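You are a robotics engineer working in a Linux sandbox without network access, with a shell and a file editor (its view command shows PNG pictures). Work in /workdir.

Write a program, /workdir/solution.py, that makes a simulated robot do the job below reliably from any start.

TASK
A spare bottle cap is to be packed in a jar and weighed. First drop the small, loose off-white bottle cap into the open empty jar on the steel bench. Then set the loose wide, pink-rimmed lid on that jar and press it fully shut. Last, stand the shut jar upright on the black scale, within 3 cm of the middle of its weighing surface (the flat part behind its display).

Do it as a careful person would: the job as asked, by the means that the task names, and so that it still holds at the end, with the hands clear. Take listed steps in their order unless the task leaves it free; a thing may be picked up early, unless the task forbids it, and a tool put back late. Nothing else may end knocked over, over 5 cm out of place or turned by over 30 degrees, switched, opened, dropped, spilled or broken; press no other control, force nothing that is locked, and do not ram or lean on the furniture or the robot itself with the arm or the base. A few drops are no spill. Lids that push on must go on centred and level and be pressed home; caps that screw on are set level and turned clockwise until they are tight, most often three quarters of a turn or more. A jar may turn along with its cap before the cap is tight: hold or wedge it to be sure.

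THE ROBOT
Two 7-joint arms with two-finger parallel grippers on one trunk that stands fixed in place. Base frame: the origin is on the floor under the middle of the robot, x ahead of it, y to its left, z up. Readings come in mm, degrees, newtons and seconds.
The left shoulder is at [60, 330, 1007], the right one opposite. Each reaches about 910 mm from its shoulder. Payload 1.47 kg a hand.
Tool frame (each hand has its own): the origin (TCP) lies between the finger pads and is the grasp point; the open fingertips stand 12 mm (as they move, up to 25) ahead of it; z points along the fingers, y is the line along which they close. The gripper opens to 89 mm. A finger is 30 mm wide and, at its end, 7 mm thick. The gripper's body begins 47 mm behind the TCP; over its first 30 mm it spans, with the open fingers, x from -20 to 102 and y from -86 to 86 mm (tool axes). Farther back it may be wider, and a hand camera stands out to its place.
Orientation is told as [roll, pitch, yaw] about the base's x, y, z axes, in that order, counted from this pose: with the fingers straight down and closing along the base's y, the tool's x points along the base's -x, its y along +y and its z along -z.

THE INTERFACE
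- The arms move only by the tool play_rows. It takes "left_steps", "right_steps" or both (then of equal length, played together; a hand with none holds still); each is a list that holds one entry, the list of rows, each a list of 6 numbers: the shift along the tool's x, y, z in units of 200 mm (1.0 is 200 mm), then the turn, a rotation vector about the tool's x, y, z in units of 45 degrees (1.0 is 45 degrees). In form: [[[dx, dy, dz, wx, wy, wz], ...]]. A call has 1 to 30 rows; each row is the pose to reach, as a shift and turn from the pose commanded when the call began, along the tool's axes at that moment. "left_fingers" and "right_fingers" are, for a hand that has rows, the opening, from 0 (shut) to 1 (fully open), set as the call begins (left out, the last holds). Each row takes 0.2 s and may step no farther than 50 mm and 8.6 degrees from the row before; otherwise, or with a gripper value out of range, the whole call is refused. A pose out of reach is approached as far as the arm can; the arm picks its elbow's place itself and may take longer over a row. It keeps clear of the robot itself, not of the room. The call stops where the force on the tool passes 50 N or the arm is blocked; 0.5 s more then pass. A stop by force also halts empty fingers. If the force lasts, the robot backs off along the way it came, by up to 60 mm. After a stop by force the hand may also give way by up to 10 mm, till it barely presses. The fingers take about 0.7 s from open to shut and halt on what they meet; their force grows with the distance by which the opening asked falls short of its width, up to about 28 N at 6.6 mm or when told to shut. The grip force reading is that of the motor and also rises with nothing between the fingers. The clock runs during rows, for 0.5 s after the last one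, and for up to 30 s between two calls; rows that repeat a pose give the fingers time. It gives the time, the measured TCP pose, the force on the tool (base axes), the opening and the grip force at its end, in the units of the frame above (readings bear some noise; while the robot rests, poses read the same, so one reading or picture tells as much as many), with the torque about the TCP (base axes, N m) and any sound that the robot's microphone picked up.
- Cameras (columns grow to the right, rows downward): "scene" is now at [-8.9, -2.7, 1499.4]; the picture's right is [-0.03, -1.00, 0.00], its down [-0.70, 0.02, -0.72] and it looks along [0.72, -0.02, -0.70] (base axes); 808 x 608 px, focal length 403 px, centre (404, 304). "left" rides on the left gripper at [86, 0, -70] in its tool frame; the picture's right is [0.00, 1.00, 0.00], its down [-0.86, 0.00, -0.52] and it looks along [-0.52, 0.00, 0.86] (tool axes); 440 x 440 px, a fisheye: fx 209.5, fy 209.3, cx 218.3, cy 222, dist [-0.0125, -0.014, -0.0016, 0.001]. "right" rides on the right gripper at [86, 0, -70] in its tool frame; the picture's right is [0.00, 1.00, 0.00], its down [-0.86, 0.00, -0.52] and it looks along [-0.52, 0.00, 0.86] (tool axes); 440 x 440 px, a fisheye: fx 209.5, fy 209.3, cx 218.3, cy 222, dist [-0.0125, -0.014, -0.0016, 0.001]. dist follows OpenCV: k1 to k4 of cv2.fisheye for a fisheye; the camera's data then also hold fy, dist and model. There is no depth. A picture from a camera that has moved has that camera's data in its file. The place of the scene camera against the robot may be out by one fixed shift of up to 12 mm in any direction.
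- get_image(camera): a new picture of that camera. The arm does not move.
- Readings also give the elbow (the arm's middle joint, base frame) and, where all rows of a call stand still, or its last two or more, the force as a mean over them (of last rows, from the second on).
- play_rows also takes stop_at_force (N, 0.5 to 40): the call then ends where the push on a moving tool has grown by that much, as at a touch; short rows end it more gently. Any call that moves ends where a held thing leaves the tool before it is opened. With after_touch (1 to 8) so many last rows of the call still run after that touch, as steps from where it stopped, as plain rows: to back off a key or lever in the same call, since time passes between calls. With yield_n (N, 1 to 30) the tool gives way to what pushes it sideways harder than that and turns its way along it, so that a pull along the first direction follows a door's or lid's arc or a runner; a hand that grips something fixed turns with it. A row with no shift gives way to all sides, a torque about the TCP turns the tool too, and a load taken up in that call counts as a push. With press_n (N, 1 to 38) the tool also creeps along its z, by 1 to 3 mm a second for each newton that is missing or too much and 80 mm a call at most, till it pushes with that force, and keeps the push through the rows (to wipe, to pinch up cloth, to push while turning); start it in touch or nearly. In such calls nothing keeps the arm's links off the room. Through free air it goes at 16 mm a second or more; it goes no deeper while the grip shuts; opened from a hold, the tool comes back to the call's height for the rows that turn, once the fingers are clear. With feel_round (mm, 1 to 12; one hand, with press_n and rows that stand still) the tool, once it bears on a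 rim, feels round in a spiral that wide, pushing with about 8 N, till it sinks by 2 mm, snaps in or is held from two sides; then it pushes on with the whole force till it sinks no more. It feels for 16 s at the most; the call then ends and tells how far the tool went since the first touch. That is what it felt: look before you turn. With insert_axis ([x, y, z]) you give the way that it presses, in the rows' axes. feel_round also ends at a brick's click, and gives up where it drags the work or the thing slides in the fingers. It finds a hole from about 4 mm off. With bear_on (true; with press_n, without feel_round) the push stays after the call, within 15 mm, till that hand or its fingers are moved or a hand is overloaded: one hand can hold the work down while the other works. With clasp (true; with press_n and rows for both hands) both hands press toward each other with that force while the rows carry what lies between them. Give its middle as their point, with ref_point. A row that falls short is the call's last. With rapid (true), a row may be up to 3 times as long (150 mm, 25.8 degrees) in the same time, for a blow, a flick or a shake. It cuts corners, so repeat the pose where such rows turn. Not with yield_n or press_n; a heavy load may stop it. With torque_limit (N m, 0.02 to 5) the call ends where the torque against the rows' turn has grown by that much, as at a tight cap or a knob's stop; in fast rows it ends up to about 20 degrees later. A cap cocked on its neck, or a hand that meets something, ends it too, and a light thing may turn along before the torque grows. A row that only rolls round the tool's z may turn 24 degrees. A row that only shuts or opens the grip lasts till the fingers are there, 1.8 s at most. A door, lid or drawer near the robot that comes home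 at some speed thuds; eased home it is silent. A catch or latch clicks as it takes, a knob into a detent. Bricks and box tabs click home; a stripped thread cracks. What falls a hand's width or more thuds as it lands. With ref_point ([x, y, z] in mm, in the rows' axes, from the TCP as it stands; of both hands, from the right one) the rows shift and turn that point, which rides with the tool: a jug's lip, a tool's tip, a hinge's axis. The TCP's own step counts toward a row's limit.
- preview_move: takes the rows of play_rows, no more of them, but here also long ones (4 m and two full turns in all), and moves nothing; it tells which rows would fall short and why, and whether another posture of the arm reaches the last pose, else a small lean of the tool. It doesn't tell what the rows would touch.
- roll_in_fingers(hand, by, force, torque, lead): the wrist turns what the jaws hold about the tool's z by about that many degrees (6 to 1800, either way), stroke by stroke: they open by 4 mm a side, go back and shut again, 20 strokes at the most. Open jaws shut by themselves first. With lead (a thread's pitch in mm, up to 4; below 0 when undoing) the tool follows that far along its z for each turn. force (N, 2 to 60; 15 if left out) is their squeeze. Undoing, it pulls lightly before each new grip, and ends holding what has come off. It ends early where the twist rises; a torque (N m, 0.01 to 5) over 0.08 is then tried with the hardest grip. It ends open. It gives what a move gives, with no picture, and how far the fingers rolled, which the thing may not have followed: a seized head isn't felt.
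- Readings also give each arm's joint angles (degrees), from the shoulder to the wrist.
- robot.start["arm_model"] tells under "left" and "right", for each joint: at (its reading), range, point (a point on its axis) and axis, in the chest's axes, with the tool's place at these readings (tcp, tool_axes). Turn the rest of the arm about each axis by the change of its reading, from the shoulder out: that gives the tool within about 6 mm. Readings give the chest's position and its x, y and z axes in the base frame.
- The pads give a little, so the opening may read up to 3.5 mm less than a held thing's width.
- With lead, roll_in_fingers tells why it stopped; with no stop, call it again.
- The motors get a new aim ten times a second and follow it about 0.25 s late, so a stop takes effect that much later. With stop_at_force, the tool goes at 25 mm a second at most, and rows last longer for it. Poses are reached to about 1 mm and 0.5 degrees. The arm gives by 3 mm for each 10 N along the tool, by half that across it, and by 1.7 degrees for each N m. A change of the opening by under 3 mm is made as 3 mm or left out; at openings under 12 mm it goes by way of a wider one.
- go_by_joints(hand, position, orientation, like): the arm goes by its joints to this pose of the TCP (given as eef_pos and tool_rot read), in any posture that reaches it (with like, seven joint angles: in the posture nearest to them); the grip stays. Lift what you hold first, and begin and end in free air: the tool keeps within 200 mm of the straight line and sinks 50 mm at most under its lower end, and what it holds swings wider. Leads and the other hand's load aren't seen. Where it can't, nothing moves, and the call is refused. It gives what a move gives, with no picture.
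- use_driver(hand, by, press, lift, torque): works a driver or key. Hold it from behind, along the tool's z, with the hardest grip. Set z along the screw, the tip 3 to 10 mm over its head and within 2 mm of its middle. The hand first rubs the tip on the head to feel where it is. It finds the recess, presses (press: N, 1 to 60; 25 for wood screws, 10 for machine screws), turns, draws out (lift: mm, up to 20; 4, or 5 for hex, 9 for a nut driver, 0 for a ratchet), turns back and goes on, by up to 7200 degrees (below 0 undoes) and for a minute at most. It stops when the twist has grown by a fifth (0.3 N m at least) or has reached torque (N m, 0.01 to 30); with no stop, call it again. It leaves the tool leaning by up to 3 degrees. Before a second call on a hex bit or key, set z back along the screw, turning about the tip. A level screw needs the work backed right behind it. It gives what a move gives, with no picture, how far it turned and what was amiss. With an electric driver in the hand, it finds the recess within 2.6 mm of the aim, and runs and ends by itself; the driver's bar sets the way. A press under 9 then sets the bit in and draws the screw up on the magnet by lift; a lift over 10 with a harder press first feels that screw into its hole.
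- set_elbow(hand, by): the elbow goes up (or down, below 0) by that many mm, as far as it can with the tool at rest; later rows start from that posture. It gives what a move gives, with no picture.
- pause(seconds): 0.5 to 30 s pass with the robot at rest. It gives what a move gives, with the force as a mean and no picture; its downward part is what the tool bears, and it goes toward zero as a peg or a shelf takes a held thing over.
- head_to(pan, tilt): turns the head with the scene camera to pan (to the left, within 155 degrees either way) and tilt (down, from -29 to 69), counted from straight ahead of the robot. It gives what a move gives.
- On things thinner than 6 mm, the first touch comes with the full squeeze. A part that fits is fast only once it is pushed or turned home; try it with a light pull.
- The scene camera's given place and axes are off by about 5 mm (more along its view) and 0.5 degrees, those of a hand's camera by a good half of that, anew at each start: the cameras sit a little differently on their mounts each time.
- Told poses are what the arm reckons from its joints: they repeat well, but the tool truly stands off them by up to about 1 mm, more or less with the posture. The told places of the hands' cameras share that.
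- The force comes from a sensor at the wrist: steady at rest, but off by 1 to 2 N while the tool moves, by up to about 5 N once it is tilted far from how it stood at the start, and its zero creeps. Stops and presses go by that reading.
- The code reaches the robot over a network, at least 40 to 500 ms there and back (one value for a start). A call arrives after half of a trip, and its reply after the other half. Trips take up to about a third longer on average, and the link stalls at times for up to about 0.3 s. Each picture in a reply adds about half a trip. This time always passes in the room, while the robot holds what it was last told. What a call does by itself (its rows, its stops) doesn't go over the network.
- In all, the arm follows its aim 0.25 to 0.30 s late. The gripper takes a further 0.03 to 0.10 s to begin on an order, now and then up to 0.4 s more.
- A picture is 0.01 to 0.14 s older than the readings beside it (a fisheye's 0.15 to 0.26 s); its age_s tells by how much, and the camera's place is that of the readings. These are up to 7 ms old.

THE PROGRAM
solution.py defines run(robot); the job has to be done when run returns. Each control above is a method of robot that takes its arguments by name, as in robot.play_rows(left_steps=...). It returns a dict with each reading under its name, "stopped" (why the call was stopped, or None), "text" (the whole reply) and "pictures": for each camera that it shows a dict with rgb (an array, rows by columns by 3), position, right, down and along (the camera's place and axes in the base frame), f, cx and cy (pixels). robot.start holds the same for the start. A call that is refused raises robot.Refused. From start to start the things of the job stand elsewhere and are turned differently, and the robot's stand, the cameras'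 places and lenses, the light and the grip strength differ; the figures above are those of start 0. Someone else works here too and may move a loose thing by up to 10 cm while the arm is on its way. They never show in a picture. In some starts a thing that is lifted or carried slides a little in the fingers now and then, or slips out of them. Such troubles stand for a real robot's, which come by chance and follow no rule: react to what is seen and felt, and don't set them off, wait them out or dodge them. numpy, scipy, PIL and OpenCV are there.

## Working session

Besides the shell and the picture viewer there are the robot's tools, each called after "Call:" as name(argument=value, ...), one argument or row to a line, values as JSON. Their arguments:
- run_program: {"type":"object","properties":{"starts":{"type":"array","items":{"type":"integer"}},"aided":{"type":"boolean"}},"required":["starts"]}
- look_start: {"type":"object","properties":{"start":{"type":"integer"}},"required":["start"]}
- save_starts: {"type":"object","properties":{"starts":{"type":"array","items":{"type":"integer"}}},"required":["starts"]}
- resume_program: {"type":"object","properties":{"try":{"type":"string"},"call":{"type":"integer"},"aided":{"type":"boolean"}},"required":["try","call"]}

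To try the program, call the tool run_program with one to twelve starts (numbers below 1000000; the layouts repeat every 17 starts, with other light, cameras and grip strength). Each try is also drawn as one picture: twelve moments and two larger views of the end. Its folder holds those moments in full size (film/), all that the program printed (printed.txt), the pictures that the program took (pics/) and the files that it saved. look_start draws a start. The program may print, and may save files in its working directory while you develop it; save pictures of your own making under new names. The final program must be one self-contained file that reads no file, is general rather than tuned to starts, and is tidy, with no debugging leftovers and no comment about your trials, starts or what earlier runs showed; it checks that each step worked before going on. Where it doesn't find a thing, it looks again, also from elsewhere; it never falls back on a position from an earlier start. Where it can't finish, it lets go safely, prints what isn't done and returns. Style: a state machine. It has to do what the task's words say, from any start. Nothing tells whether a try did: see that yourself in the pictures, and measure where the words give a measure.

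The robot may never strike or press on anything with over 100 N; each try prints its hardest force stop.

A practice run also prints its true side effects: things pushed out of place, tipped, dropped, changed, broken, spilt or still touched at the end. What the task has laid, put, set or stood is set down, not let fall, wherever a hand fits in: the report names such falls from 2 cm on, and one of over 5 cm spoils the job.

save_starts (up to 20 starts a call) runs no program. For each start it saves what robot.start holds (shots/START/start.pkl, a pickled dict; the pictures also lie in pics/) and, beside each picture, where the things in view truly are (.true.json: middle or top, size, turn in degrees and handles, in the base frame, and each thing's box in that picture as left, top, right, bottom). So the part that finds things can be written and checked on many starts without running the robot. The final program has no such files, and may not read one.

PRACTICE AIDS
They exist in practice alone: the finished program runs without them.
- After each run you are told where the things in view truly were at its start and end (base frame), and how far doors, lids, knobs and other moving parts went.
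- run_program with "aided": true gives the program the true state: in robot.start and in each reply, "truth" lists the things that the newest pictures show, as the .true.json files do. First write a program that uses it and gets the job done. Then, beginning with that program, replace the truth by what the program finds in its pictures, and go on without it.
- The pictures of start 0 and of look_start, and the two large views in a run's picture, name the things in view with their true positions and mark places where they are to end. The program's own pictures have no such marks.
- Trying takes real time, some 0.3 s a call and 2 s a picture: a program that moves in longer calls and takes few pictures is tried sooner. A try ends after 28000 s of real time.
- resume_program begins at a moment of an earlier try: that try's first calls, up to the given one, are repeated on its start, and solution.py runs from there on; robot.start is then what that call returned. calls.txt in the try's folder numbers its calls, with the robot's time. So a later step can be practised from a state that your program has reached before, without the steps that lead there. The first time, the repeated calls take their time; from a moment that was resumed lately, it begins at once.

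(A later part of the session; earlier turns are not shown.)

View /tmp/m1017.png

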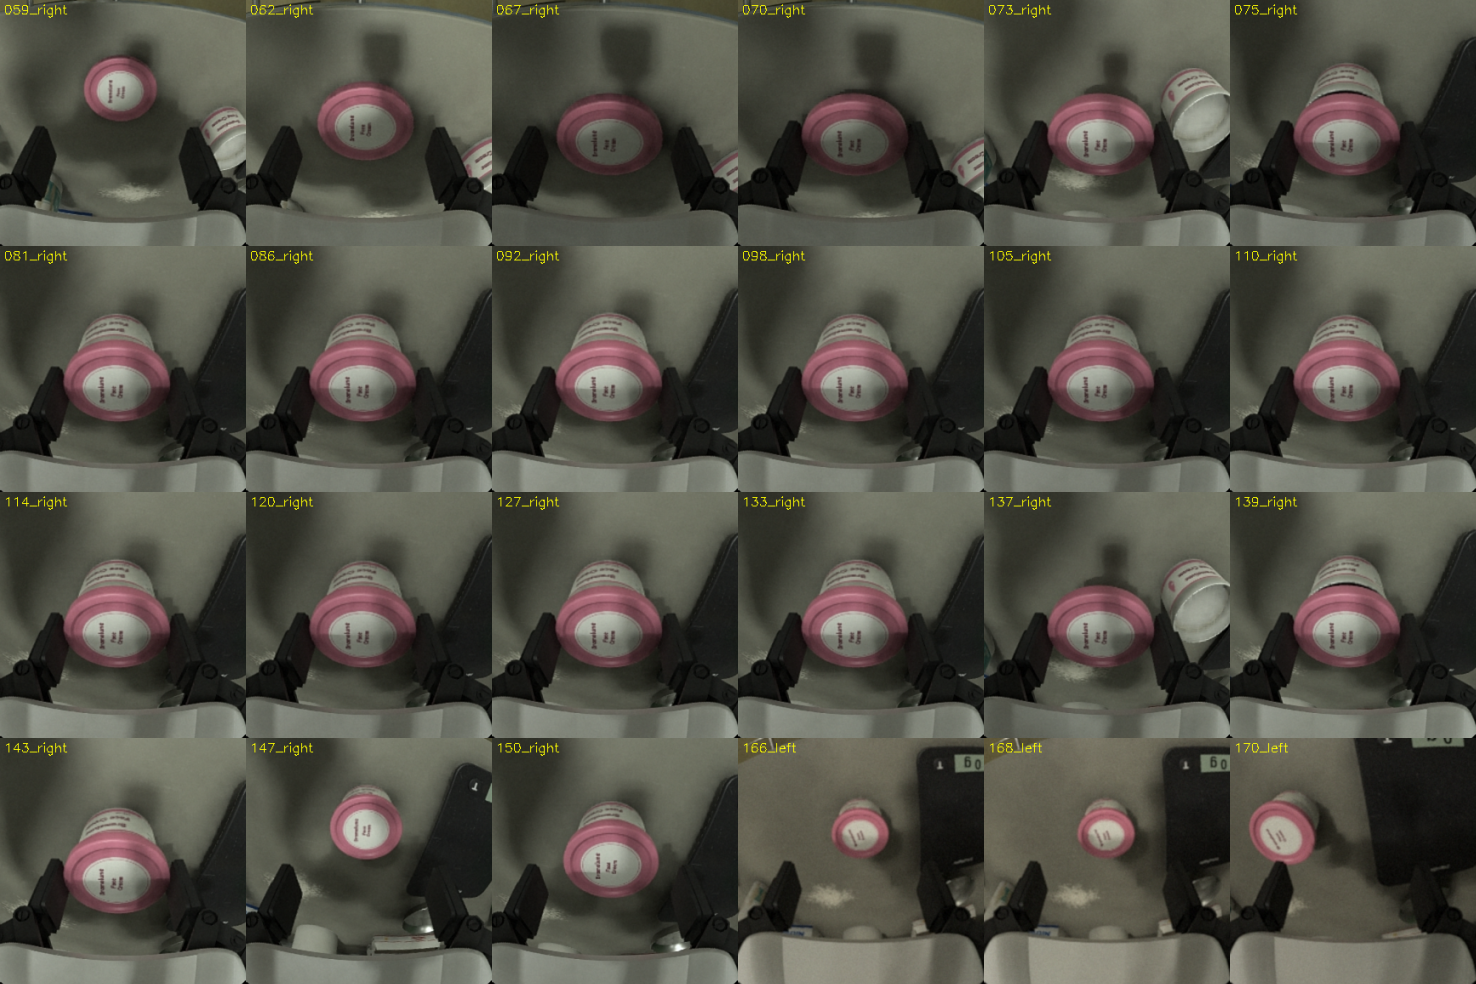

